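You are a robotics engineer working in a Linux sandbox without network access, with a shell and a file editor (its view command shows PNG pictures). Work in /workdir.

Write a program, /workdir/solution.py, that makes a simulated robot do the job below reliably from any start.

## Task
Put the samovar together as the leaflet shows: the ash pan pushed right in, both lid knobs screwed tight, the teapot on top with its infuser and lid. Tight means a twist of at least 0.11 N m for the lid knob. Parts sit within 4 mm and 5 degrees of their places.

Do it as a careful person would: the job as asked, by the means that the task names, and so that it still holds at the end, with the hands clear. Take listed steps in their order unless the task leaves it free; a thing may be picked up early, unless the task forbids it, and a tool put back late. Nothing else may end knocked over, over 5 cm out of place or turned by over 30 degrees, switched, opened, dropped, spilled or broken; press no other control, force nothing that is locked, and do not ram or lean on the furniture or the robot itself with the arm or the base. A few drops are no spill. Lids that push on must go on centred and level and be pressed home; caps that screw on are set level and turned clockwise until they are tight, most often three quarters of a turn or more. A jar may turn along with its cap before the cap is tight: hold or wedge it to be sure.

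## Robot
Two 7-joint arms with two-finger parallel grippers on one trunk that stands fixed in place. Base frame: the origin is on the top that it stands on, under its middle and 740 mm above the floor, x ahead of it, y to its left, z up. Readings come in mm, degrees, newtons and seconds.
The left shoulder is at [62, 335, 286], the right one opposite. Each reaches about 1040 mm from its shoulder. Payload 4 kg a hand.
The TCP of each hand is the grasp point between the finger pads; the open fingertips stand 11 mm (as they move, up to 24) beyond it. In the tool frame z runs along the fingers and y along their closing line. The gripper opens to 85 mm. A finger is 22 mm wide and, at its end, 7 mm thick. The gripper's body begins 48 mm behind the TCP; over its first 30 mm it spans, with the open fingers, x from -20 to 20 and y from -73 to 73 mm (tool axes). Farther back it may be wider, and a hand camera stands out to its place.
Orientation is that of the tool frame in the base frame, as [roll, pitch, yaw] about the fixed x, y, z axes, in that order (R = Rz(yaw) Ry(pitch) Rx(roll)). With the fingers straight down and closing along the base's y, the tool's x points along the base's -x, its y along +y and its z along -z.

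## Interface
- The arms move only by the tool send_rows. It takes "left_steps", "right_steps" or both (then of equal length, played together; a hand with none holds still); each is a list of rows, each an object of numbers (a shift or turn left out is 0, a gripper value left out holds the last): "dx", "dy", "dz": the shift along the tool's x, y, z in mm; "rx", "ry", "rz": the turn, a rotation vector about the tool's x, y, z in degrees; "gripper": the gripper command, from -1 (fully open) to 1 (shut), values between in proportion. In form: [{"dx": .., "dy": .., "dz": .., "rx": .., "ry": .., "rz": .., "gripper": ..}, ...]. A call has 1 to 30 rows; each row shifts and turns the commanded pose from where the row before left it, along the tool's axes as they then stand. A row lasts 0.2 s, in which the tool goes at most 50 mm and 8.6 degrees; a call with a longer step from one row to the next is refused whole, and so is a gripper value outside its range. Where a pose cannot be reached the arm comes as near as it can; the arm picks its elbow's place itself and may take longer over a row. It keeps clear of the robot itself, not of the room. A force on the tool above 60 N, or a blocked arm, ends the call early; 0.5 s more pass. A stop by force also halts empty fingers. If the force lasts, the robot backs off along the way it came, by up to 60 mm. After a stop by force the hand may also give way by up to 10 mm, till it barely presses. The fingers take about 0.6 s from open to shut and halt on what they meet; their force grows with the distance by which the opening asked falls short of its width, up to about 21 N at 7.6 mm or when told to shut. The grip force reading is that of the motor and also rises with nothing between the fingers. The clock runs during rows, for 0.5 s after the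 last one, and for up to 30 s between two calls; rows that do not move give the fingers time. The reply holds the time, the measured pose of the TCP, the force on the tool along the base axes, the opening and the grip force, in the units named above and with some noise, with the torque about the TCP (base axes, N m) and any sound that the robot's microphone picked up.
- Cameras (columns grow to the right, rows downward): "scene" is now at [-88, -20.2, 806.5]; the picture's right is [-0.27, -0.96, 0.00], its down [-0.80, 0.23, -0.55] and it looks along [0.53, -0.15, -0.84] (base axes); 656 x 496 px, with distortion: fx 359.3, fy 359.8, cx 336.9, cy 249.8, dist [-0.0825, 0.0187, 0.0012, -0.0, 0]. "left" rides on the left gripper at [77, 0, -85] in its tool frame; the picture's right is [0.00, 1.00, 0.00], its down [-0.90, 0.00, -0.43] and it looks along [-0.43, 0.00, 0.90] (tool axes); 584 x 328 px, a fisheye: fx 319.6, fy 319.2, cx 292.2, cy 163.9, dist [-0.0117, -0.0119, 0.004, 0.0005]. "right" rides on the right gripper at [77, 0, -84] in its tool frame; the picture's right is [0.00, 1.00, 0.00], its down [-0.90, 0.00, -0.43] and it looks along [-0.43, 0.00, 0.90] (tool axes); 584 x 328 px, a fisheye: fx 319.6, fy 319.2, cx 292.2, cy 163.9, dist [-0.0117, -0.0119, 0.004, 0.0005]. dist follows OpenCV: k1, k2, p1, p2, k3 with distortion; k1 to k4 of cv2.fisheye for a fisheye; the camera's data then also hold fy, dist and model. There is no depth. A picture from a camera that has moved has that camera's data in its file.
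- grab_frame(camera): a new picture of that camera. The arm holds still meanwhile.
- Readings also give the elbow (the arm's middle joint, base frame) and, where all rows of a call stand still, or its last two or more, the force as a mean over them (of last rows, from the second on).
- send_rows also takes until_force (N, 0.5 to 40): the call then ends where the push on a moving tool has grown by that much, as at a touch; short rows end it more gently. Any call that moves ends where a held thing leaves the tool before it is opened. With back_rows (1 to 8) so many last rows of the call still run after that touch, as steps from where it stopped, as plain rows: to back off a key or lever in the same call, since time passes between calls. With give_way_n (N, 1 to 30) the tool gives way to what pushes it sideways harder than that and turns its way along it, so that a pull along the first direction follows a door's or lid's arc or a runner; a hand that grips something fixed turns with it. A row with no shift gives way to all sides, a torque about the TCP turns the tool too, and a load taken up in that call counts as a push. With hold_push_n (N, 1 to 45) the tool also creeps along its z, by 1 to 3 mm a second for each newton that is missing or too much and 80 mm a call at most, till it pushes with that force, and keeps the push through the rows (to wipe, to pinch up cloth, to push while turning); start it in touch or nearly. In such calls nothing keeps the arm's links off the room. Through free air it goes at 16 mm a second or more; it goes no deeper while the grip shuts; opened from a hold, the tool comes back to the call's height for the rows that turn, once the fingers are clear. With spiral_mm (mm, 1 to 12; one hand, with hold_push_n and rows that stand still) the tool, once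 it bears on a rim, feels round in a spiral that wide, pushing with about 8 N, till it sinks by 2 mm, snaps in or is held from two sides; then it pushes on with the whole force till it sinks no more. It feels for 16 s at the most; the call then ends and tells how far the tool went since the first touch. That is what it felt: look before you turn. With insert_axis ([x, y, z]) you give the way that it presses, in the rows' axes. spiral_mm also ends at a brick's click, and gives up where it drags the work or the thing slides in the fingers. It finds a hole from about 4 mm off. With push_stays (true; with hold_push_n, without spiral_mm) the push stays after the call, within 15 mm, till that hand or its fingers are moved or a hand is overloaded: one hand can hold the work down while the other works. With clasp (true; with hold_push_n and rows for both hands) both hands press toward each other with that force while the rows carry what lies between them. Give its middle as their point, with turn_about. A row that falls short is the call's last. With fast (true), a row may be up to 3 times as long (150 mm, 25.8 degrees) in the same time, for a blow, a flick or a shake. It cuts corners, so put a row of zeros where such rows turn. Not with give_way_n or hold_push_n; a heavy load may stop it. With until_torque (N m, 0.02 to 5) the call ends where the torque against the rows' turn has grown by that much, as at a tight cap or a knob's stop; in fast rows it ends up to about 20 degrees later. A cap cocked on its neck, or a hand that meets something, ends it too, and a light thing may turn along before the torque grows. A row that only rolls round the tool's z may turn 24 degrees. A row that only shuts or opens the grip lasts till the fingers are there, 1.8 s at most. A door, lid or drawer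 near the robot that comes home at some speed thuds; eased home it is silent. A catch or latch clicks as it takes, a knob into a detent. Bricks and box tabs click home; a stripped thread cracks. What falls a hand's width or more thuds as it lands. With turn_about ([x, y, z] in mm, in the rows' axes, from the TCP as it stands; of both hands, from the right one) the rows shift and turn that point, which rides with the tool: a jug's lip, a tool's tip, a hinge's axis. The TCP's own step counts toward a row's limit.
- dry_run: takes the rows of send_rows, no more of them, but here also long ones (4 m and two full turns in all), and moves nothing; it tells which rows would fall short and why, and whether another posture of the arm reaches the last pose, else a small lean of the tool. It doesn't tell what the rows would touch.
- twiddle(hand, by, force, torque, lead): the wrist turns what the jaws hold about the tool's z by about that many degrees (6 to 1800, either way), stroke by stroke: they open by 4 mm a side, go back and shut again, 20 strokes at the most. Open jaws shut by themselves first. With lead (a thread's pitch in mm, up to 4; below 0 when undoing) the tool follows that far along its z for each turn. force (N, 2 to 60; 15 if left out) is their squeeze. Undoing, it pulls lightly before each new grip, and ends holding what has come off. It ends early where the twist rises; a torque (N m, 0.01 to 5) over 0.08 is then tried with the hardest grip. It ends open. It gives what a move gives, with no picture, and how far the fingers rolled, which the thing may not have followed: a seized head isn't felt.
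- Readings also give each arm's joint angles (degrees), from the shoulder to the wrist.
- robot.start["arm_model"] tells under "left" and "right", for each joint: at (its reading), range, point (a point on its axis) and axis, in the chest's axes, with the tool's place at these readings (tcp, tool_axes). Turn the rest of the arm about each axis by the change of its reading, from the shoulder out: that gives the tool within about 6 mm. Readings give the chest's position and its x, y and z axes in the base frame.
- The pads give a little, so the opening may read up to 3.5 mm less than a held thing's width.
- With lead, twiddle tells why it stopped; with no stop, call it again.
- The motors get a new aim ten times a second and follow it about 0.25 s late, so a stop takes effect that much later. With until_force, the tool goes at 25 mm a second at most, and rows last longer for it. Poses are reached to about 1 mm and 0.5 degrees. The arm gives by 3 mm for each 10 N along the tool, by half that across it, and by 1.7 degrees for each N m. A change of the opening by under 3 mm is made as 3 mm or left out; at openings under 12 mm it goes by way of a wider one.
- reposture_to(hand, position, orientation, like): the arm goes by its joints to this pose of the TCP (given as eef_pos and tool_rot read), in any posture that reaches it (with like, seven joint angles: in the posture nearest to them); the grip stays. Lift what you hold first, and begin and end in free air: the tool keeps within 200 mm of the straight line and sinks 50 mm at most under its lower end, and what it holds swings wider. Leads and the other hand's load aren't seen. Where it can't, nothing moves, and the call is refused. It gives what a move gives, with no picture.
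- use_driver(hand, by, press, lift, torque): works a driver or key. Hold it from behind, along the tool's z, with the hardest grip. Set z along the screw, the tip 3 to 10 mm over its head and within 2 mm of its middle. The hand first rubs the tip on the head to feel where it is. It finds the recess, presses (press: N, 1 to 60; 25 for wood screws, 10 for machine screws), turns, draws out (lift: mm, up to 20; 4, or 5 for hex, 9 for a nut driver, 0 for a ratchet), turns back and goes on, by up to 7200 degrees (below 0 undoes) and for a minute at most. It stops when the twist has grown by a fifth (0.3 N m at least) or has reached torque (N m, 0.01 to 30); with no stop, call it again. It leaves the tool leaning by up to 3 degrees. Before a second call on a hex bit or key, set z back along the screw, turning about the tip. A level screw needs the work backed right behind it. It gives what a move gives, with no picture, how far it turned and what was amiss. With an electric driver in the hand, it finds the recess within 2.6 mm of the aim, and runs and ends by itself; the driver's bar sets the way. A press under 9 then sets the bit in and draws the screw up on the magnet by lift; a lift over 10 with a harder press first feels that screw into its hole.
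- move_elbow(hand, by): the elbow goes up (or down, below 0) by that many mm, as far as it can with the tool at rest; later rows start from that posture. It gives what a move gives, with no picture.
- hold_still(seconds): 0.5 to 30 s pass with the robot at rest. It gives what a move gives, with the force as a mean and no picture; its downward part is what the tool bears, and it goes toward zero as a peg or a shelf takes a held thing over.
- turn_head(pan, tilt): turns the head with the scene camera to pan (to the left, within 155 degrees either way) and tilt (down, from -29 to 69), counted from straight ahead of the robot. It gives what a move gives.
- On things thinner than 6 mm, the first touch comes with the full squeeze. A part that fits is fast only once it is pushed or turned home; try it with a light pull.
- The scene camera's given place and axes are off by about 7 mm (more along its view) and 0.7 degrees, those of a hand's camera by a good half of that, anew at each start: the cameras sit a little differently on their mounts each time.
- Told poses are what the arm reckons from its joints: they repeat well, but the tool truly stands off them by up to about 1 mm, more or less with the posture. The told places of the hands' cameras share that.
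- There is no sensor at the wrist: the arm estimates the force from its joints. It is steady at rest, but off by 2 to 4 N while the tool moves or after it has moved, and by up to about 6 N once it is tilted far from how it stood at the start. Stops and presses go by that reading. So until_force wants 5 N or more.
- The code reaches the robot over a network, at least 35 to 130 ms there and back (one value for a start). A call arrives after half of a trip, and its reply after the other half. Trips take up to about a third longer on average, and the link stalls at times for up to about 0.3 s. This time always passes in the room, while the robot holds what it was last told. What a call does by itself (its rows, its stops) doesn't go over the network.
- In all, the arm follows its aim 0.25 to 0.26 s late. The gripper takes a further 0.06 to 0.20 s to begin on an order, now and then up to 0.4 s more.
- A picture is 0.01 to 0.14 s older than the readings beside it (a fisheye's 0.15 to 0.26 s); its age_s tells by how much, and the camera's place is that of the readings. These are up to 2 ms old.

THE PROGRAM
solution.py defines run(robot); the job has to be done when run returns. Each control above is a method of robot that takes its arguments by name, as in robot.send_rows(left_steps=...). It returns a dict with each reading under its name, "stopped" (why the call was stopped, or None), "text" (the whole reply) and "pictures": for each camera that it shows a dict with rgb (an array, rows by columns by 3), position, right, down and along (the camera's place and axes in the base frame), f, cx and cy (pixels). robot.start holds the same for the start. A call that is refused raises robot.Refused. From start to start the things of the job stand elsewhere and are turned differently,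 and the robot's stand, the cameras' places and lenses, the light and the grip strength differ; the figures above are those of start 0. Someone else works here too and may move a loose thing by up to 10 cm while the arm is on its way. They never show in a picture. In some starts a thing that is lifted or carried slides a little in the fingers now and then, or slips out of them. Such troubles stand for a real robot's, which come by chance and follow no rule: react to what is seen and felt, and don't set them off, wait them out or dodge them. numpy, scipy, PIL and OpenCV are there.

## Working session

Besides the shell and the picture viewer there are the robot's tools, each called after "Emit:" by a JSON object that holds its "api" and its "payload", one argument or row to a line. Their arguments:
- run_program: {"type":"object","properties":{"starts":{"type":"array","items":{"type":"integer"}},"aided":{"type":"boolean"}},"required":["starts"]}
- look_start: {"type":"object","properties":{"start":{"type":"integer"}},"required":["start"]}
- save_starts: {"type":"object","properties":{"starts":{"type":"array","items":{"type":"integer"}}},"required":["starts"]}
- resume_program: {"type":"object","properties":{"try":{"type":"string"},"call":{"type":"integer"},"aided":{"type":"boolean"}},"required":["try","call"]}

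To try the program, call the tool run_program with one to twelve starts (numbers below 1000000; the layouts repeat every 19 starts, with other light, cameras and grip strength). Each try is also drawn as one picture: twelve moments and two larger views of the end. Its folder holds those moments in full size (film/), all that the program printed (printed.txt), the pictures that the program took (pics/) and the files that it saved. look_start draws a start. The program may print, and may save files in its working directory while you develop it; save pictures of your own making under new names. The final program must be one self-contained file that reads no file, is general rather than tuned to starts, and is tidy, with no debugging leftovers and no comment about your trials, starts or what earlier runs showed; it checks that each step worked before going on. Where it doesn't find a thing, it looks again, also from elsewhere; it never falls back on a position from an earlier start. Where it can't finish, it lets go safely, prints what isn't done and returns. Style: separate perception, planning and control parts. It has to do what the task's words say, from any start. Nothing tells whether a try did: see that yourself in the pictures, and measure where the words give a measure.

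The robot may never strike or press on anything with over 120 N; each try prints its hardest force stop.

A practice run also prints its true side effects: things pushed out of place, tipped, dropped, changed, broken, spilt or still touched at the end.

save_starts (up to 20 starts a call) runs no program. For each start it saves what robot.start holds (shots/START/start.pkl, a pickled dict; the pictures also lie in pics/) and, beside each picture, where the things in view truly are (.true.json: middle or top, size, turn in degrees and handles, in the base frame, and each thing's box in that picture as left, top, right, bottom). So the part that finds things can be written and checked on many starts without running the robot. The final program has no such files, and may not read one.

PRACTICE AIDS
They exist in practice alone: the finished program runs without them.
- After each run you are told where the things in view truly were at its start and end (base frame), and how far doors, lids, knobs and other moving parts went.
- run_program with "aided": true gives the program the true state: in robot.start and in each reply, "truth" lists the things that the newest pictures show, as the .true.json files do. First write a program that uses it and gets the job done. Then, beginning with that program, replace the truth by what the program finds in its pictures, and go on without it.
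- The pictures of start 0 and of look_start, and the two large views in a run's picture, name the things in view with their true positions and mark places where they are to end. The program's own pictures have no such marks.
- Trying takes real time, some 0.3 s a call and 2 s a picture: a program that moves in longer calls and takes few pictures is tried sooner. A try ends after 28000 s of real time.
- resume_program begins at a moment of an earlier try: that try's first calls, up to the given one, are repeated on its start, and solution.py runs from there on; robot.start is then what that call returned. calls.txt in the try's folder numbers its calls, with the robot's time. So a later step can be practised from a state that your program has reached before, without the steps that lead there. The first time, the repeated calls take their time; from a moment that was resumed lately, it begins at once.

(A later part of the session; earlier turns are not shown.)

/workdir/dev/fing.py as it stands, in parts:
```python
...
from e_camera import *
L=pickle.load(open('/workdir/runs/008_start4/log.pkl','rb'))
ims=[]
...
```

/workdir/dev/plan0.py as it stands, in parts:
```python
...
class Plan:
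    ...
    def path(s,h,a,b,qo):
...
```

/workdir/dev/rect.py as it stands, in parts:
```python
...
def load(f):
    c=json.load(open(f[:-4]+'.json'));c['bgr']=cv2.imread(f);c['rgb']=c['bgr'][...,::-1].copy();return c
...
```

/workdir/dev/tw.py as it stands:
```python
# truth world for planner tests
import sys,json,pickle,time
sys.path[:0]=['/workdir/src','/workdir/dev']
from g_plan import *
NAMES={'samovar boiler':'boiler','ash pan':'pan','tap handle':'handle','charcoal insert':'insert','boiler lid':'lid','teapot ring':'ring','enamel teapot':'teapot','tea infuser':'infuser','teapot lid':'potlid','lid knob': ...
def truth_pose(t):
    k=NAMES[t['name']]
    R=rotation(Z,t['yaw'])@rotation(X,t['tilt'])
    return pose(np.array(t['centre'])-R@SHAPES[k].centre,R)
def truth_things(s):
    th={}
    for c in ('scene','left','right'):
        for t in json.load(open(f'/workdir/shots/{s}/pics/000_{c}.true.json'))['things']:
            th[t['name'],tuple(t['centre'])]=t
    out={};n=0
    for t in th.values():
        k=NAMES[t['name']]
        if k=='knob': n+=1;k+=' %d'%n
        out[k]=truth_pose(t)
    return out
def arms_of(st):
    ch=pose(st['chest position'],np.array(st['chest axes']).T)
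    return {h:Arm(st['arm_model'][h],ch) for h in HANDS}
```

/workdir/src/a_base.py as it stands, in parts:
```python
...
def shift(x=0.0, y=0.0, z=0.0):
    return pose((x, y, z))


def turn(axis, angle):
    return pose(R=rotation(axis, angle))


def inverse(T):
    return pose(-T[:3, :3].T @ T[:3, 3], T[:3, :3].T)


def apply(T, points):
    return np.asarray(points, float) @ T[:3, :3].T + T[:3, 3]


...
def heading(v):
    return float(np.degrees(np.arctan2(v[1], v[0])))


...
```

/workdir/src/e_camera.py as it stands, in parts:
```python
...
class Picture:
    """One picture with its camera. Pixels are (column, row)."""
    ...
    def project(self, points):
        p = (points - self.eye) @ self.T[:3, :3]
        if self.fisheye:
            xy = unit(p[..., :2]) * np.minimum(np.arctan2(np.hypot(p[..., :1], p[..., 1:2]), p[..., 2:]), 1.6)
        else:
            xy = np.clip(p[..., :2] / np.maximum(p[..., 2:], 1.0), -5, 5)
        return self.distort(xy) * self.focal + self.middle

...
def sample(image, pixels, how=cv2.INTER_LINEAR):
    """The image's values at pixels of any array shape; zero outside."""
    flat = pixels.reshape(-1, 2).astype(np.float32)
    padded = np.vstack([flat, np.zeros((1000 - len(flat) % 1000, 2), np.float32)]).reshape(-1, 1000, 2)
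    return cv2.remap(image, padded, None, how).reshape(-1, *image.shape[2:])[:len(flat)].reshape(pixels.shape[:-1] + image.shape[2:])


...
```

```bash
cd /workdir && cat dev/measure.py dev/mont.py dev/simplan.py dev/tabs.py dev/colors.py; ls runs runs/008_start4 | head -40; cat shots/0/pics/000_scene.true.json | head -60
```

```text
import sys;sys.path[:0]=['/workdir/src','/workdir/dev']
from params import *
import rect,json,glob,pickle
class V:
    def __init__(s,f):
        s.c=c=rect.load(f);s.name=f.split('/')[-1][:-4];s.cam=f.split('/')[-3]+s.name[3:]
        s.T0=pose(c['position'],Rotation.from_matrix(np.array([c['right'],c['down'],c['along']]).T).as_matrix());s.T=s.T0
        s.img=cv2.GaussianBlur((c['rgb'].astype(np.float32)/255)**2.2,(0,0),0.6)
        s.mask=np.ones(s.img.shape[:2],np.uint8)
        if c['model']=='fisheye':
            for poly in ([(168,210),(196,212),(196,262),(165,328),(25,328),(55,280),(125,275)],[(392,212),(428,212),(470,280),(535,280),(560,328),(425,328),(392,262)]):
                cv2.fillPoly(s.mask,[np.array(poly)],0)
        s.mask=cv2.erode(s.mask,np.ones((7,7),np.uint8),borderValue=0)
    def proj(s,P):
        c=dict(s.c,position=s.T[:3,3],right=s.T[:3,0],down=s.T[:3,1],along=s.T[:3,2]);return rect.proj(c,P)
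def outline(v,shape,T,others=(),sp=3.0):
    eye=v.T[:3,3];e=apply(inverse(T),eye)
    mm=np.linalg.norm(e-shape.centre)/v.c['f']
    P,t=shape.edges(e,sp*mm);idx=np.arange(len(P))
    W=apply(T,P);uv=v.proj(W);H,Wd=v.mask.shape
    ok=(uv[:,0]>0)&(uv[:,0]<Wd-1)&(uv[:,1]>0)&(uv[:,1]<H-1)
    ok[ok]=v.mask[uv[ok,1].astype(int),uv[ok,0].astype(int)]>0
    P,t,idx=P[ok],t[ok],idx[ok];d=np.linalg.norm(P-e,axis=1);ray=unit(P-e);side=unit(np.cross(ray,t))
    a=shape.cast(e,unit(ray+side*3e-4));b=shape.cast(e,unit(ray-side*3e-4))
    near=np.minimum(a[0],b[0])
    with np.errstate(invalid='ignore'):
        jump=~(np.abs(a[0]-b[0])<3)
    ok=(np.maximum(a[0],b[0])>d-1.5)&(np.abs(near-d)<5)&(jump|(a[1]!=b[1])|(np.sum(a[2]*b[2],1)<0.7))&(np.abs(np.sum(ray*t,1))<.95)
    for sh,To in others:
        I=inverse(To)@T
        ok&=sh.cast(apply(I,e),ray@I[:3,:3].T)[0]>d-1
    W=apply(T,P[ok]);uv=v.proj(W);tt=unit(v.proj(W+0.1*t[ok]@T[:3,:3].T)-uv)
    return P[ok],(idx[ok],e,sp*mm),W,uv,np.c_[tt[:,1],-tt[:,0]],((a[1]!=b[1])|jump)[ok]
def search(v,uv,n,R):
    s=np.arange(-R-1,R+1.01,0.5);Q=(uv[:,None]+n[:,None]*s[None,:,None]).astype(np.float32)
    tt=np.c_[-n[:,1],n[:,0]].astype(np.float32)[:,None]
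    pr=sum(cv2.remap(v.img,(Q+k*tt)[...,0],(Q+k*tt)[...,1],cv2.INTER_LINEAR,borderMode=cv2.BORDER_REPLICATE) for k in (-1,0,1))/3
    g=np.linalg.norm(pr[:,2:]-pr[:,:-2],axis=2);s=s[1:-1];gam=255*g/2.2/(pr[:,1:-1].mean(2)+.005)**.545
    pk=(g[:,1:-1]>=g[:,:-2])&(g[:,1:-1]>g[:,2:])&(gam[:,1:-1]>8)
    sc=pk*np.sqrt(gam[:,1:-1])*np.exp(-.5*(s[1:-1]/(R*.6))**2)
    i=sc.argmax(1)+1;k=np.arange(len(g));a,b,c=g[k,i-1],g[k,i],g[k,i+1]
    return s[i]+0.25*(a-c)/np.minimum(a-2*b+c,-1e-9),np.where(sc.max(1)>0,gam[k,i],0)
def truth_pose(t,shape):
    R=rotation(Z,t['yaw'])@rotation(X,t['tilt'])
    return pose(np.array(t['centre'])-R@shape.centre,R)
def draw(v,things,k,sc=3,size=None):
    name,sh,T=things[k]
    P,t,W,uv,n,st=outline(v,sh,T,[(s,To) for j,(nm,s,To) in enumerate(things) if j!=k and j in v.own],2.0)
    c=v.proj(apply(T,sh.centre));h=np.abs(v.proj(apply(T,sh.hull))-c).max()*1.1
    S=size or 480;sc=S/2/h
    M=np.array([[sc,0,S/2-sc*c[0]],[0,sc,S/2-sc*c[1]]])
    im=cv2.warpAffine((255*(v.c['bgr']/255.)**.7).astype(np.uint8),M,(S,S),flags=cv2.INTER_CUBIC)
    for p,s_ in zip(uv@M[:,:2].T+M[:,2],st): cv2.circle(im,(int(p[0]*16),int(p[1]*16)),14,(0,255,0) if s_ else (255,0,255),-1,cv2.LINE_AA,4)
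    cv2.putText(im,v.name+' '+name,(3,14),0,.5,(0,255,255),1)
    return im
def sheet(ims,cols,out):
    ims=ims+[ims[0]*0]*(-len(ims)%cols)
    cv2.imwrite(out,np.vstack([np.hstack(ims[i:i+cols]) for i in range(0,len(ims),cols)]))

def bundle(vs,th,P,rounds=(5,4,3,2.5,2,2),fixed=(),maxd=330,only=None):
    import scipy.sparse as sp_
    cams={v.cam:np.eye(4) for v in vs};loc={id(v):np.eye(4) for v in vs}
    P0={n:dict(p) for n,p in P.items()}
    col={};n=0
    def slot(k,m):
        nonlocal n
        col[k]=n;n+=m
    for c in cams: slot(c,6)
    for v in vs: slot(id(v),6)
    for k in range(len(th)): slot(('t',k),3)
    for nm in P: slot(nm,len(P[nm]))
    def vec(T): return np.r_[T[:3,3],rotvec(T[:3,:3])]
    for R in rounds:
        H=np.zeros((n,n));g=np.zeros(n);res={}
        pert={nm:[B[nm](dict(P[nm],**{k:P[nm][k]+1e-4})) for k in P[nm]] for nm in {t[0] for t in th}}
        for v in vs:
            v.T=v.T0@cams[v.cam]@loc[id(v)]
            for k,(nm,sh,T) in enumerate(th):
                if np.linalg.norm(apply(T,sh.centre)-v.T[:3,3])>maxd or k not in v.own: continue
                Pl,(idx,e,sp),W,uv,nn,st=outline(v,sh,T,[(s,To) for j,(_,s,To) in enumerate(th) if j!=k and j in v.own])
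                if len(W)<10: continue
                off,stg=search(v,uv,nn,R)
                w=np.minimum(stg/40,1)*np.where(st,1,.4)/(1+(off/(R/4))**2)
                G=np.stack([np.sum((v.proj(W+.01*a)-uv)*nn,1)/.01 for a in np.eye(3)],1)
                Gc=G@v.T[:3,:3];Pc=apply(inverse(v.T),W)
                Jc=-np.c_[Gc,np.cross(Pc,Gc)*np.pi/180]
                Jt=np.c_[G[:,:2],np.cross(W-T[:3,3],G)[:,2]*np.pi/180]
                Js=np.zeros((len(W),len(P[nm])));base=sh.edges(e,sp)[0]
                for j,s2 in enumerate(pert[nm]):
                    Q=s2.edges(e,sp)[0]
                    if Q.shape==base.shape:
                        dd=(Q[idx]-Pl)/1e-4
                        if np.abs(dd).max()<30: Js[:,j]=np.sum(dd@T[:3,:3].T*G,1)
                J=np.c_[Jc,Jc,Jt,Js];c=np.r_[col[v.cam]+np.arange(6),col[id(v)]+np.arange(6),col['t',k]+np.arange(3),col[nm]+np.arange(Js.shape[1])]
                H[np.ix_(c,c)]+=J.T@(J*w[:,None]);g[c]+=J.T@(w*off);res.setdefault(nm,[]).append(np.abs(off[stg>20]))
        def prior(k,x,sig):
            c=col[k]+np.arange(len(x));H[c,c]+=1/np.array(sig)**2;g[c]-=x/np.array(sig)**2
        for c in cams: prior(c,vec(cams[c]),[3]*3+[.4]*3)
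        for v in vs: prior(id(v),vec(loc[id(v)]),[.15]*3+[.03]*3)
        for k in range(len(th)): prior(('t',k),np.zeros(3),[2,2,2])
        for nm in P: prior(nm,np.array([P[nm][k]-P0[nm][k] for k in P[nm]]),[.001 if (nm,k) in fixed else 1.5 for k in P[nm]])
        x=np.linalg.solve(H,g)
        def upd(T,d): return T@pose(d[:3],Rotation.from_rotvec(d[3:6],degrees=True).as_matrix())
        for c in cams: cams[c]=upd(cams[c],x[col[c]:])
        for v in vs: loc[id(v)]=upd(loc[id(v)],x[col[id(v)]:]);v.T=v.T0@cams[v.cam]@loc[id(v)]
        for nm in P:
            for j,k in enumerate(P[nm]): P[nm][k]+=x[col[nm]+j]
        for k,(nm,sh,T) in enumerate(th):
            d=x[col['t',k]:];th[k]=(nm,B[nm](P[nm]),pose(T[:3,3]+[d[0],d[1],0],rotation(Z,d[2])@T[:3,:3]))
        print(R,{k:round(float(np.median(np.concatenate(r))),2) for k,r in res.items()})
    for c in cams: print(c,np.round(vec(cams[c]),2))
    print('view rms',np.round(np.std([vec(l) for l in loc.values()],0),2))
    for nm in P: print(repr(nm)+':dict('+','.join('%s=%.1f'%kv for kv in P[nm].items())+'),')
import sys,cv2,numpy as np
out=sys.argv[1];cols=int(sys.argv[2]);sc=float(sys.argv[3]);fs=sys.argv[4:]
ims=[]
for f in fs:
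    i=cv2.imread(f); i=cv2.resize(i,None,fx=sc,fy=sc,interpolation=cv2.INTER_CUBIC if sc>1 else cv2.INTER_AREA)
    cv2.putText(i,f.split('/')[-1][:-4],(4,14),0,0.5,(0,255,255),1);ims.append(i)
H=max(i.shape[0] for i in ims);W=max(i.shape[1] for i in ims)
rows=(len(ims)+cols-1)//cols
M=np.zeros((rows*H,cols*W,3),np.uint8)
for k,i in enumerate(ims): M[k//cols*H:k//cols*H+i.shape[0],k%cols*W:k%cols*W+i.shape[1]]=i
cv2.imwrite(out,M)
from tw import *
from e_camera import *
np.set_printoptions(suppress=True,linewidth=200)
tabs=pickle.load(open('/workdir/dev/tables.pkl','rb'))
def world_of(s):
    th=truth_things(s)
    w=World();w.things.update(th);w.table=tabs[s];w.things['wall']=wall_behind(w.table,th['leaflet']);return w
def sim(s,w=None,verbose=True):
    st=pickle.load(open(f'/workdir/shots/{s}/start.pkl','rb'));A=arms_of(st)
    w=w or world_of(s);P=Planner(A);q={h:np.array(st[h+'_joint angles']) for h in HANDS}
    P.choose_parks(w,q);print('==',s,'parks',P.parks['left'][0],P.parks['right'][0]);q=dict(P.parks);tot=0;bad=0
    for seat in SEATS:
        if seat.name not in w.things: continue
        goal=w.things['boiler']@pose(seat.place)
        for k in range(5):
            t0=time.time();name=seat.name
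            t=P.next_transfer(w,name,goal,seat,q)
            if t is None:
                r=P.make_way(w,name,goal,seat,q)
                if r is None: print('  NO PLAN',name,round(time.time()-t0,1));bad+=1;break
                t=r;name=t.name
            t1=time.time();h=t.hand;o=other(h)
            r0=P.route(w,o,q[o],P.parks[o],hand_balls(85),q[h]) if np.abs(q[o]-P.parks[o]).max()>1 else [q[o]]
            tt=0 if r0 is None else np.abs(np.diff([q[o],*r0],axis=0)).max(1).sum()
            q[o]=P.parks[o]
            r1=P.route(w,h,q[h],t.pick.q,hand_balls(t.grip.spread))
            w2=w.changed(**{name:None})
            r2=P.route(w2,h,t.pick.end,t.place.q,np.vstack([hand_balls(t.grip.width),load_balls(kind_of(name),inverse(t.grip.T))]))
            L=[None if r is None else (len(r),int(np.abs(np.diff([a,*r],axis=0)).max(1).sum())) for a,r in ((q[h],r1),(t.pick.end,r2))]
            tot+=tt+sum(l[1] for l in L if l);fail=r0 is None or None in L
            w.things[name]=t.place.T@inverse(t.grip.T);q[h]=t.place.end;bad+=fail
            if verbose or fail or t.cost>80 or t1-t0>6 or (not t.seated and 'knob' not in name): print('  %-8s %-5s %s lean %4d cost %3d (%2d %2d) %s  plan %.1f route %.1f'%(name,h,'seat' if t.seated else str(w.middle(name).round()),t.grip.lean,t.cost,t.pick.cost,t.place.cost,L,t1-t0,time.time()-t1),t.pick.q.round(),t.place.q.round(),'ROUTEFAIL' if fail else '')
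            if t.seated: break
        w.fitted.append(seat.name)
    print('  joint travel time',round(tot/15),'bad',bad)
if __name__=='__main__':
    for s in map(int,sys.argv[2:]): sim(s,verbose=sys.argv[1]=='v')
from tw import *
from e_camera import *
import rect
ims=[];out={}
for s in range(19):
    st=pickle.load(open(f'shots/{s}/start.pkl','rb'));A=arms_of(st)
    p=Picture('scene',st['pictures']['scene'])
    for h in HANDS: p.cover_balls(A[h].balls(st[h+'_joint angles'],85)+[0,0,0,8])
    t=time.time();T,half=find_table([p]);out[s]=T,half
    th=truth_things(s)
    print(s,round(time.time()-t,2),T[:2,3].round(),heading(T[:3,0]),2*half,(inverse(T)@th['leaflet'])[:2,3].round(),(inverse(T)@th['boiler'])[:2,3].round())
    c=rect.load(f'shots/{s}/pics/000_scene.png');c['bgr'][p.open==0]//=2
    im=rect.plane(c,(400,100,0),X,-Y,1800,1700,0.2)
    P=apply(T,np.array([[1,1,0],[1,-1,0],[-1,-1,0],[-1,1,0]])*[*half,0])
    cv2.polylines(im,[np.c_[(P[:,0]+500)*.2,(950-P[:,1])*.2].astype(np.int32)],True,(0,255,0))
    ims.append(im);cv2.putText(im,str(s),(3,14),0,.5,(0,255,255),1)
ims+=[ims[0]*0]
pickle.dump(out,open('dev/tables.pkl','wb'))
cv2.imwrite('pics/a.png',np.vstack([np.hstack(ims[i:i+5]) for i in range(0,20,5)]))
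import sys;sys.path[:0]=['/workdir/src','/workdir/dev']
from measure import *
Pf,thT,vT=pickle.load(open('dev/fit17.pkl','rb'))
th=[(n,B[n](Pf[n]),T) for n,T in thT]
def rays(c):
    H,W=c['rgb'].shape[:2];u,v=np.meshgrid(np.arange(W),np.arange(H));p=np.stack([u,v],-1).reshape(-1,1,2).astype(float)
    K=np.array([[c['f'],0,c['cx']],[0,c['fy'],c['cy']],[0,0,1]])
    x=(cv2.fisheye.undistortPoints(p,K,np.array(c['dist'])) if c['model']=='fisheye' else cv2.undistortPoints(p,K,np.array(c['dist'])))[:,0]
    return unit(np.c_[x,np.ones(len(x))])
D={}
for (st,k),(T,own) in vT.items():
    f=glob.glob(f"runs/{'006_start17' if st==17 else '007_start9'}/pics/{k}_*.png")[0];v=V(f);v.T=T
    r=rays(v.c)@T[:3,:3].T;e=T[:3,3]
    t=np.where(r[:,2]<-.01,-e[2]/r[:,2],1e5);Pt=e+r*t[:,None]
    d=np.full(len(r),np.inf);m=np.where(np.hypot(Pt[:,0]-450,Pt[:,1]-100)<260,0,-1)
    for j in own:
        n,sh,To=th[j];I=inverse(To);a,b,_=sh.cast(apply(I,e),r@I[:3,:3].T);f_=a<d;d[f_]=a[f_];m[f_]=b[f_]+20*(list(B).index(n)+1)
    m=m.reshape(v.mask.shape);m[v.mask==0]=-1;mm=m.astype(np.float32)
    ok=cv2.erode(mm,np.ones((7,7)))==cv2.dilate(mm,np.ones((7,7)))
    im=cv2.GaussianBlur(v.c['rgb'].astype(np.float32),(0,0),.8)
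    tb=im[ok&(m==0)]
    if len(tb)<5000: continue
    w=np.median(tb/tb.mean(1,keepdims=True),0)*np.percentile(tb.mean(1),70)
    if int(k)%3==0: print(st,k,np.round(w))
    x=im/w+.03
    F=np.stack([np.log(x[...,0]/x[...,1]),np.log(x[...,1]/x[...,2]),(x-.03).mean(2)],-1)
    for q in np.unique(m[ok]):
        if q>=0: D.setdefault(q,[]).append(F[ok&(m==q)][::3])
N='TABLE COPPER BRASS WOOD TEAL BLACK BROWN IRON STEEL CREAM HOLLOW ANY'.split()
for q in sorted(D,key=lambda q:(q%20,q)):
    F=np.vstack(D[q]);print('%-7s %-8s %6d'%(N[q%20],(['']+list(B))[q//20],len(F)),*[np.round(np.percentile(F[:,i],[3,15,50,85,97]),2) for i in range(3)])
runs:
002_start1
003_start5
004_start5
005_start17
006_start17
007_start9
008_start4

runs/008_start4:
calls.txt
film
film.png
log.pkl
pics
printed.txt
solution.py
{"time_s": 0.0, "things": [{"name": "samovar boiler", "centre": [465.0, -203.0, 90.0], "size": [229.0, 144.0, 180.0], "yaw": 177.0, "tilt": 0, "foot_top_z": [0.0, 180.0], "box": [321, 186, 385, 270]}, {"name": "ash pan", "centre": [643.0, -314.0, 14.0], "size": [58.0, 105.0, 28.0], "yaw": 13.0, "tilt": 0, "foot_top_z": [0.0, 28.0], "box": [349, 167, 382, 186]}, {"name": "tap handle", "centre": [155.0, -325.0, 24.0], "size": [16.0, 30.0, 47.0], "yaw": 70.0, "tilt": 0, "foot_top_z": [0.0, 47.0], "box": [431, 310, 439, 325]}, {"name": "charcoal insert", "centre": [413.0, -45.0, 51.0], "size": [45.0, 45.0, 102.0], "yaw": -145.0, "tilt": 0, "foot_top_z": [0.0, 102.0], "box": [283, 232, 302, 266]}, {"name": "boiler lid", "centre": [154.0, -89.0, 16.0], "size": [144.0, 144.0, 32.0], "yaw": 8.0, "tilt": 0, "foot_top_z": [0.0, 32.0], "box": [307, 319, 370, 381]}, {"name": "teapot ring", "centre": [532.0, -55.0, 16.0], "size": [58.0, 58.0, 32.0], "yaw": -26.0, "tilt": 0, "foot_top_z": [0.0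, 32.0], "box": [279, 211, 301, 233]}, {"name": "enamel teapot", "centre": [749.0, -129.0, 36.0], "size": [146.0, 80.0, 72.0], "yaw": -53.0, "tilt": 0, "foot_top_z": [0.0, 72.0], "box": [282, 144, 314, 174]}, {"name": "tea infuser", "centre": [775.0, -271.0, 26.0], "size": [52.0, 52.0, 51.0], "yaw": -114.0, "tilt": 0, "foot_top_z": [0.0, 51.0], "box": [333, 137, 350, 158]}, {"name": "teapot lid", "centre": [982.0, -129.0, 16.0], "size": [52.0, 52.0, 31.0], "yaw": -6.0, "tilt": 0, "foot_top_z": [0.0, 31.0], "box": [279, 115, 294, 127]}, {"name": "lid knob", "centre": [215.0, -377.0, 11.0], "size": [22.0, 22.0, 33.0], "yaw": 14.0, "tilt": 90, "foot_top_z": [0.0, 22.0], "box": [437, 287, 450, 301]}, {"name": "lid knob", "centre": [439.0, -422.0, 11.0], "size": [22.0, 22.0, 33.0], "yaw": -11.0, "tilt": 90, "foot_top_z": [0.0, 22.0], "box": [421, 215, 430, 227]}, {"name": "small parts block", "centre": [351.0, -371.0, 15.0], "size": [160.0, 44.0, 30.0], "yaw": -12.0, "tilt": 0, "foot_top_z": [0.0, 30.0], "box": [407, 225, 434, 279]}, {"name": "samovar leaflet", "centre": [792.0, 179.0, 133.0], "size": [420.0, 193.0, 265.0], "yaw": 13.0, "tilt": 0, "foot_top_z": [0.0, 265.0], "box": [133, 69, 256, 238]}]}
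```

```bash
cd /workdir && python3 dev/mont.py /tmp/m.png 3 1 shots/0/pics/000_scene.png shots/1/pics/000_scene.png shots/2/pics/000_scene.png shots/3/pics/000_scene.png shots/4/pics/000_scene.png shots/5/pics/000_scene.png
```

```text
(no output)
```

View /tmp/m.png

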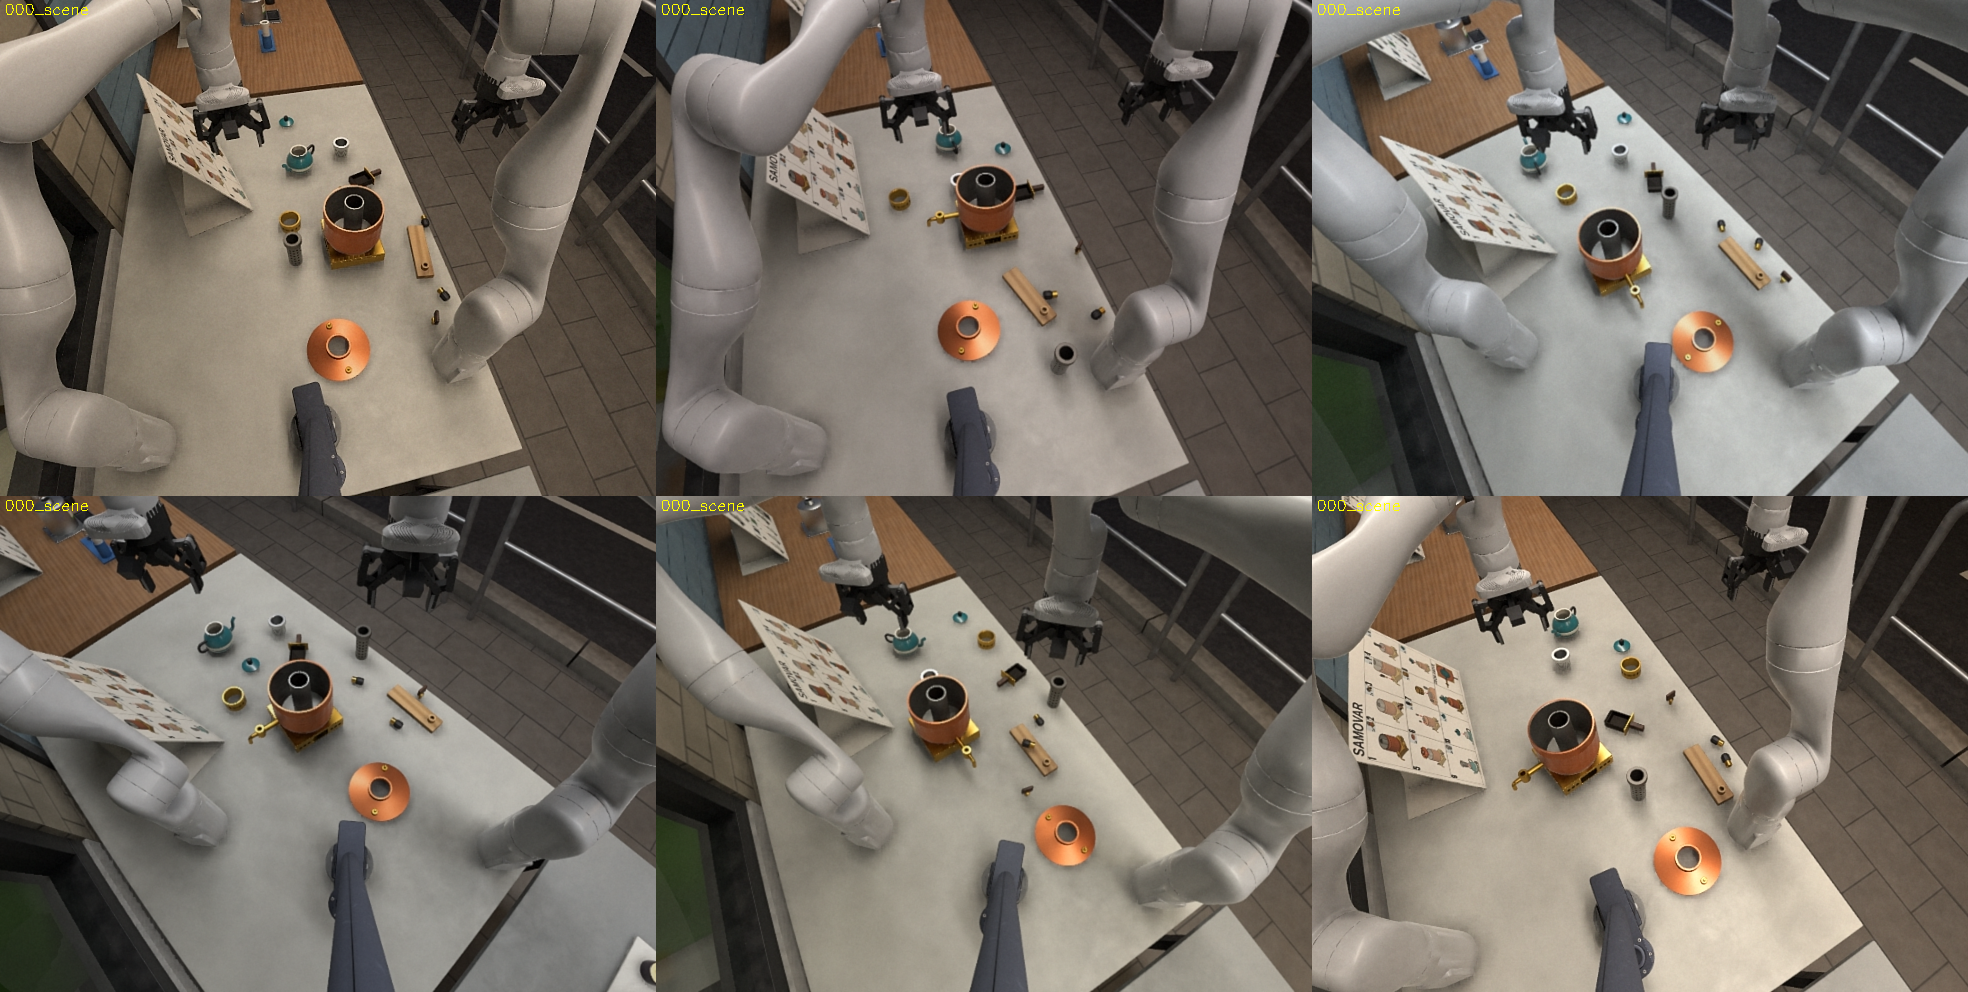

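```bash
cd /workdir && cat > /tmp/l.py <<'E'
import sys;sys.path[:0]=['/workdir/src','/workdir/dev']
from tw import *
L=pickle.load(open('runs/008_start4/log.pkl','rb'))
print(' | '.join('%d %s %s'%(i,e['tag'],e['name']) for i,e in enumerate(L)))
def sheet(idx,out,cols=4):
    ims=[]
    for i in idx:
        im=np.ascontiguousarray(L[i]['data']['rgb'][...,::-1]);cv2.putText(im,'%d %s %s'%(i,L[i]['tag'],L[i]['name']),(3,14),0,.5,(0,255,255),1);ims.append(im)
    ims+=[ims[0]*0]*(-len(ims)%cols)
    cv2.imwrite(out,np.vstack([np.hstack(ims[i:i+cols]) for i in range(0,len(ims),cols)]))
sheet([i for i,e in enumerate(L) if e['tag']=='entry' or (e['tag']=='pick' and L[i-1]['tag']=='pick' )][-21:],'/tmp/m.png',3)
E
python3 /tmp/l.py
```

```text
0 pick pan | 1 pick pan | 2 shut pan | 3 lift pan | 4 place pan | 5 entry pan | 6 in pan | 7 in2 pan | 8 press pan | 9 done pan | 10 done pan | 11 pick handle | 12 pick handle | 13 shut handle | 14 lift handle | 15 place handle | 16 entry handle | 17 in handle | 18 done handle | 19 done handle | 20 pick insert | 21 pick insert | 22 shut insert | 23 lift insert | 24 place insert | 25 entry insert | 26 in insert | 27 in2 insert | 28 done insert | 29 done insert | 30 pick lid | 31 pick lid | 32 shut lid | 33 lift lid | 34 place lid | 35 entry lid | 36 in lid | 37 press lid | 38 done lid | 39 done lid | 40 pick knob 1 | 41 pick knob 1 | 42 shut knob 1 | 43 lift knob 1 | 44 place knob 1 | 45 entry knob 1 | 46 in knob 1 | 47 done knob 1 | 48 done knob 1 | 49 pick knob 1 | 50 pick knob 1 | 51 shut knob 1 | 52 lift knob 1 | 53 place knob 1 | 54 entry knob 1 | 55 in knob 1 | 56 done knob 1 | 57 done knob 1 | 58 pick knob 1 | 59 pick knob 1 | 60 shut knob 1 | 61 lift knob 1 | 62 place knob 1 | 63 entry knob 1 | 64 in knob 1 | 65 done knob 1 | 66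 done knob 1 | 67 pick knob 1 | 68 pick knob 1 | 69 shut knob 1 | 70 lift knob 1 | 71 place knob 1 | 72 entry knob 1 | 73 in knob 1 | 74 done knob 1 | 75 done knob 1 | 76 pick knob 1 | 77 pick knob 1 | 78 shut knob 1 | 79 lift knob 1 | 80 place knob 1 | 81 entry knob 1 | 82 in knob 1 | 83 tw knob 1 | 84 done knob 1 | 85 done knob 1 | 86 pick knob 2 | 87 pick knob 2 | 88 shut knob 2 | 89 lift knob 2 | 90 place knob 2 | 91 entry knob 2 | 92 in knob 2 | 93 done knob 2 | 94 done knob 2 | 95 pick knob 2 | 96 pick knob 2 | 97 shut knob 2 | 98 lift knob 2 | 99 place knob 2 | 100 entry knob 2 | 101 in knob 2 | 102 done knob 2 | 103 done knob 2 | 104 pick knob 2 | 105 pick knob 2 | 106 shut knob 2 | 107 lift knob 2 | 108 place knob 2 | 109 entry knob 2 | 110 in knob 2 | 111 done knob 2 | 112 done knob 2 | 113 pick knob 2 | 114 pick knob 2 | 115 shut knob 2 | 116 lift knob 2 | 117 place knob 2 | 118 entry knob 2 | 119 in knob 2 | 120 done knob 2 | 121 done knob 2 | 122 pick knob 2 | 123 pick knob 2 | 124 shut knob 2 | 125 lift knob 2 | 126 place knob 2 | 127 entry knob 2 | 128 in knob 2 | 129 done knob 2 | 130 done knob 2 | 131 pick ring | 132 pick ring | 133 shut ring | 134 lift ring | 135 place ring | 136 entry ring | 137 in ring | 138 done ring | 139 done ring | 140 pick teapot | 141 pick teapot | 142 shut teapot | 143 lift teapot | 144 place teapot | 145 entry teapot | 146 in teapot | 147 done teapot | 148 done teapot | 149 pick infuser | 150 pick infuser | 151 shut infuser | 152 lift infuser | 153 place infuser | 154 entry infuser | 155 in infuser | 156 done infuser | 157 done infuser | 158 pick potlid | 159 pick potlid | 160 shut potlid | 161 lift potlid | 162 place potlid | 163 entry potlid | 164 in potlid | 165 done potlid | 166 done potlid
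```

View /tmp/m.png

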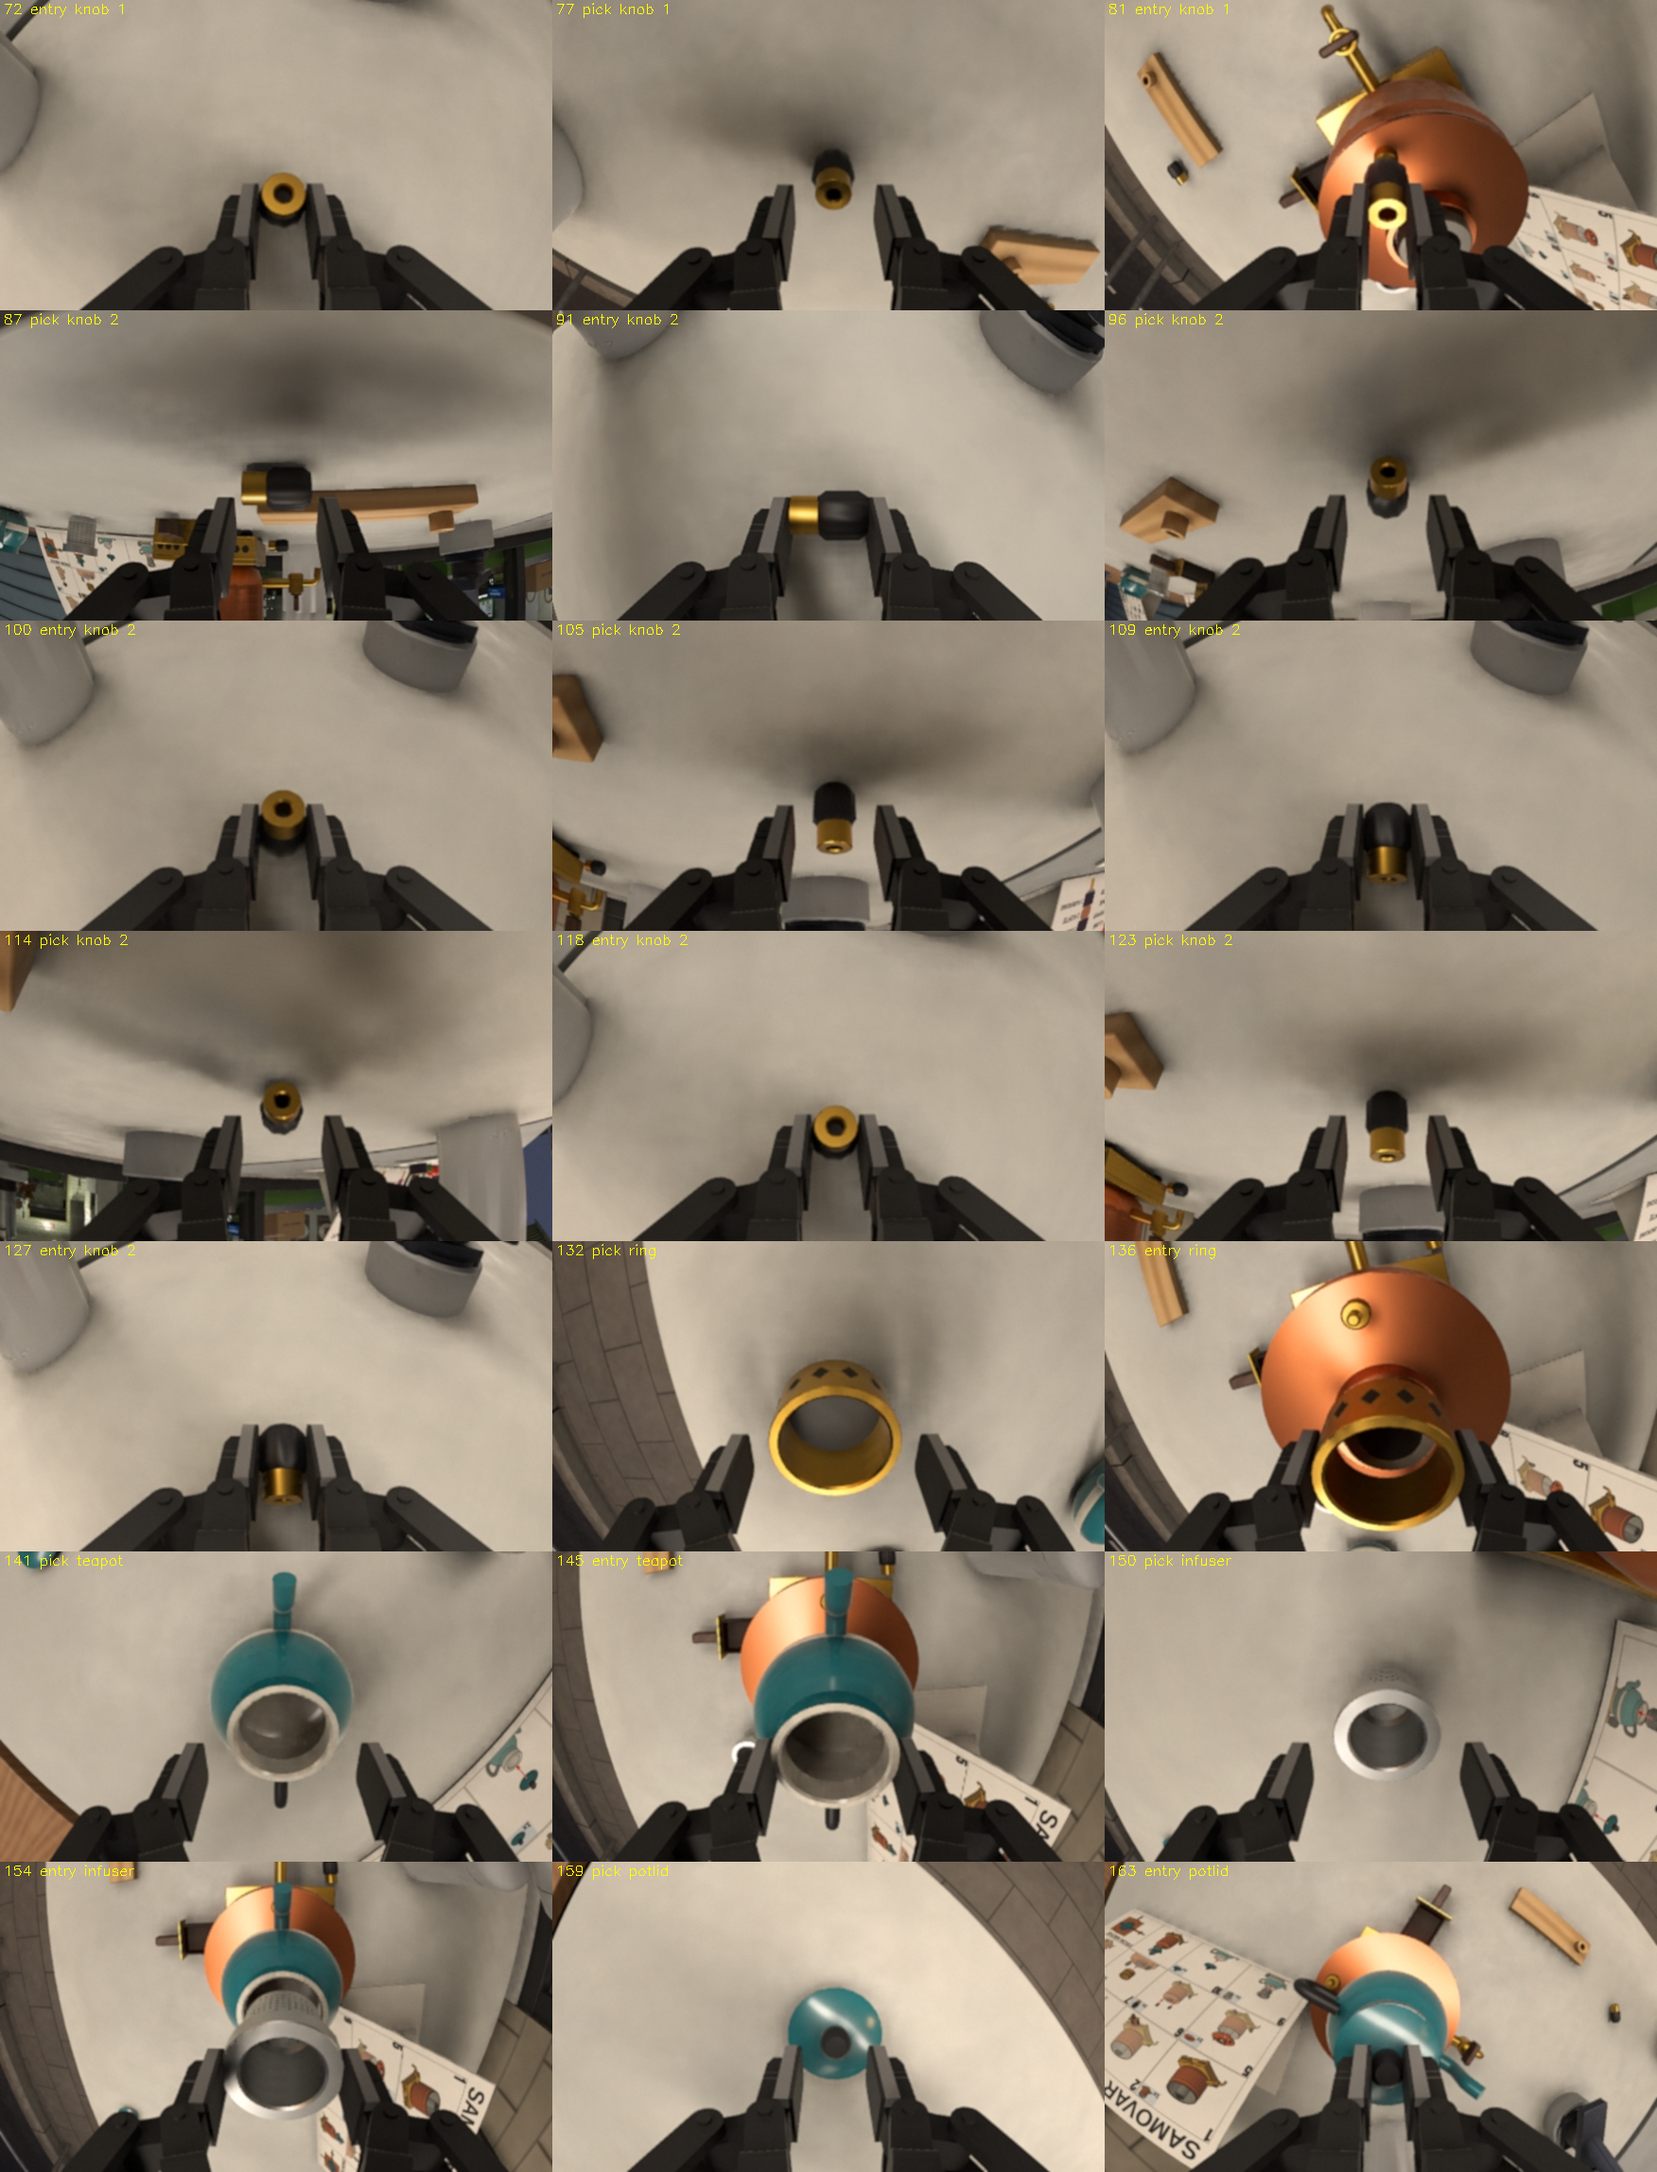

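```bash
cd /workdir && cat dev/rect.py; ls runs/004_start5/pics | head -30; cat > /tmp/lf.py <<'E'
import sys;sys.path[:0]=['/workdir/src','/workdir/dev']
from tw import *
from e_camera import *
import glob
def load(f):
    d=json.load(open(f[:-4]+'.json'));d['rgb']=cv2.imread(f)[...,::-1];return d
ims=[]
face=shift(y=-96.5) @ turn(X, 62)
g=np.mgrid[-30:330,-240:240].transpose(1,2,0)[::-1];P=np.dstack([g[...,1],g[...,0],0*g[...,0]]).astype(float)
fs=[(5,f) for f in sorted(glob.glob('runs/004_start5/pics/*.png'))[-4:]]+[(s,f'shots/{s}/pics/000_scene.png') for s in (0,1,2,3,4,5,13,7)]
for s,f in fs:
    p=Picture('x',load(f));T=truth_things(s)['leaflet']@face
    im=(255*sample(p.rgb,p.project(apply(T,P)))[...,::-1]).astype(np.uint8).copy()
    cv2.rectangle(im,(30,33),(450,330),(0,255,0));ims.append(im)
cv2.imwrite('/tmp/m.png',np.vstack([np.hstack(ims[i:i+4]) for i in range(0,12,4)]))
tabs=pickle.load(open('/workdir/dev/tables.pkl','rb'))
for s in range(19):
    T=inverse(tabs[s][0])@truth_things(s)['leaflet'];print(s,T[:2,3].round(),round(heading(T[:3,0])),tabs[s][1],truth_things(s)['leaflet'][:2,3].round())
E
python3 /tmp/lf.py
```

```text
import cv2,numpy as np,json,sys
def proj(c,P):
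    P=np.asarray(P,float)-np.array(c['position'])
    x=P@np.array(c['right']);y=P@np.array(c['down']);z=P@np.array(c['along'])
    k=c['dist']
    if c['model']=='fisheye':
        r=np.hypot(x,y)+1e-9;t=np.arctan2(r,z);td=t*(1+k[0]*t**2+k[1]*t**4+k[2]*t**6+k[3]*t**8)
        return np.stack([c['f']*td*x/r+c['cx'],c['fy']*td*y/r+c['cy']],-1)
    x=x/z;y=y/z;r2=x*x+y*y;s=1+k[0]*r2+k[1]*r2*r2+k[4]*r2**3
    return np.stack([c['f']*(x*s+2*k[2]*x*y+k[3]*(r2+2*x*x))+c['cx'],c['fy']*(y*s+k[2]*(r2+2*y*y)+2*k[3]*x*y)+c['cy']],-1)
def load(f):
    c=json.load(open(f[:-4]+'.json'));c['bgr']=cv2.imread(f);c['rgb']=c['bgr'][...,::-1].copy();return c
def plane(c,o,u,v,w,h,s):
    a,b=np.meshgrid((np.arange(int(w*s))/s-w/2),(np.arange(int(h*s))/s-h/2))
    P=np.array(o)+a[...,None]*np.array(u)+b[...,None]*np.array(v)
    uv=proj(c,P).astype(np.float32)
    return cv2.remap(c['bgr'],uv[...,0],uv[...,1],cv2.INTER_CUBIC)
000_left.json
000_left.png
000_right.json
000_right.png
000_scene.json
000_scene.png
005_right.json
005_right.png
008_right.json
008_right.png
010_right.json
010_right.png
012_right.json
012_right.png
015_right.json
015_right.png
017_right.json
017_right.png
019_right.json
019_right.png
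021_right.json
021_right.png
024_right.json
024_right.png
026_right.json
026_right.png
0 [246. 210.] 17 [648. 428.] [792. 179.]
1 [280. 228.] 2 [644. 408.] [751. 266.]
2 [387. 198.] 12 [764. 452.] [379. 507.]
3 [-231.  408.] 102 [436. 808.] [293. 567.]
4 [401. 170.] 10 [760. 432.] [398. 598.]
5 [284. 253.] -4 [712. 424.] [601. 294.]
6 [514. 146.] -4 [808. 428.] [374. 519.]
7 [-170.  461.] 100 [428. 772.] [373. 596.]
8 [412. 170.] 4 [792. 428.] [341. 510.]
9 [413. 192.] -10 [812. 428.] [382. 481.]
10 [-184.  539.] 100 [432. 864.] [366. 616.]
11 [335. 270.] -15 [828. 432.] [274. 537.]
12 [382. 149.] 0 [728. 428.] [360. 496.]
13 [-326. -150.] -177 [764. 448.] [ 324. -190.]
14 [-194.  325.] 90 [428. 752.] [223. 586.]
15 [276. 153.] 0 [604. 428.] [378. 578.]
16 [308. 241.] 18 [816. 448.] [251. 638.]
17 [392. 179.] 1 [756. 432.] [351. 615.]
18 [385. 245.] 1 [828. 428.] [293. 543.]
```

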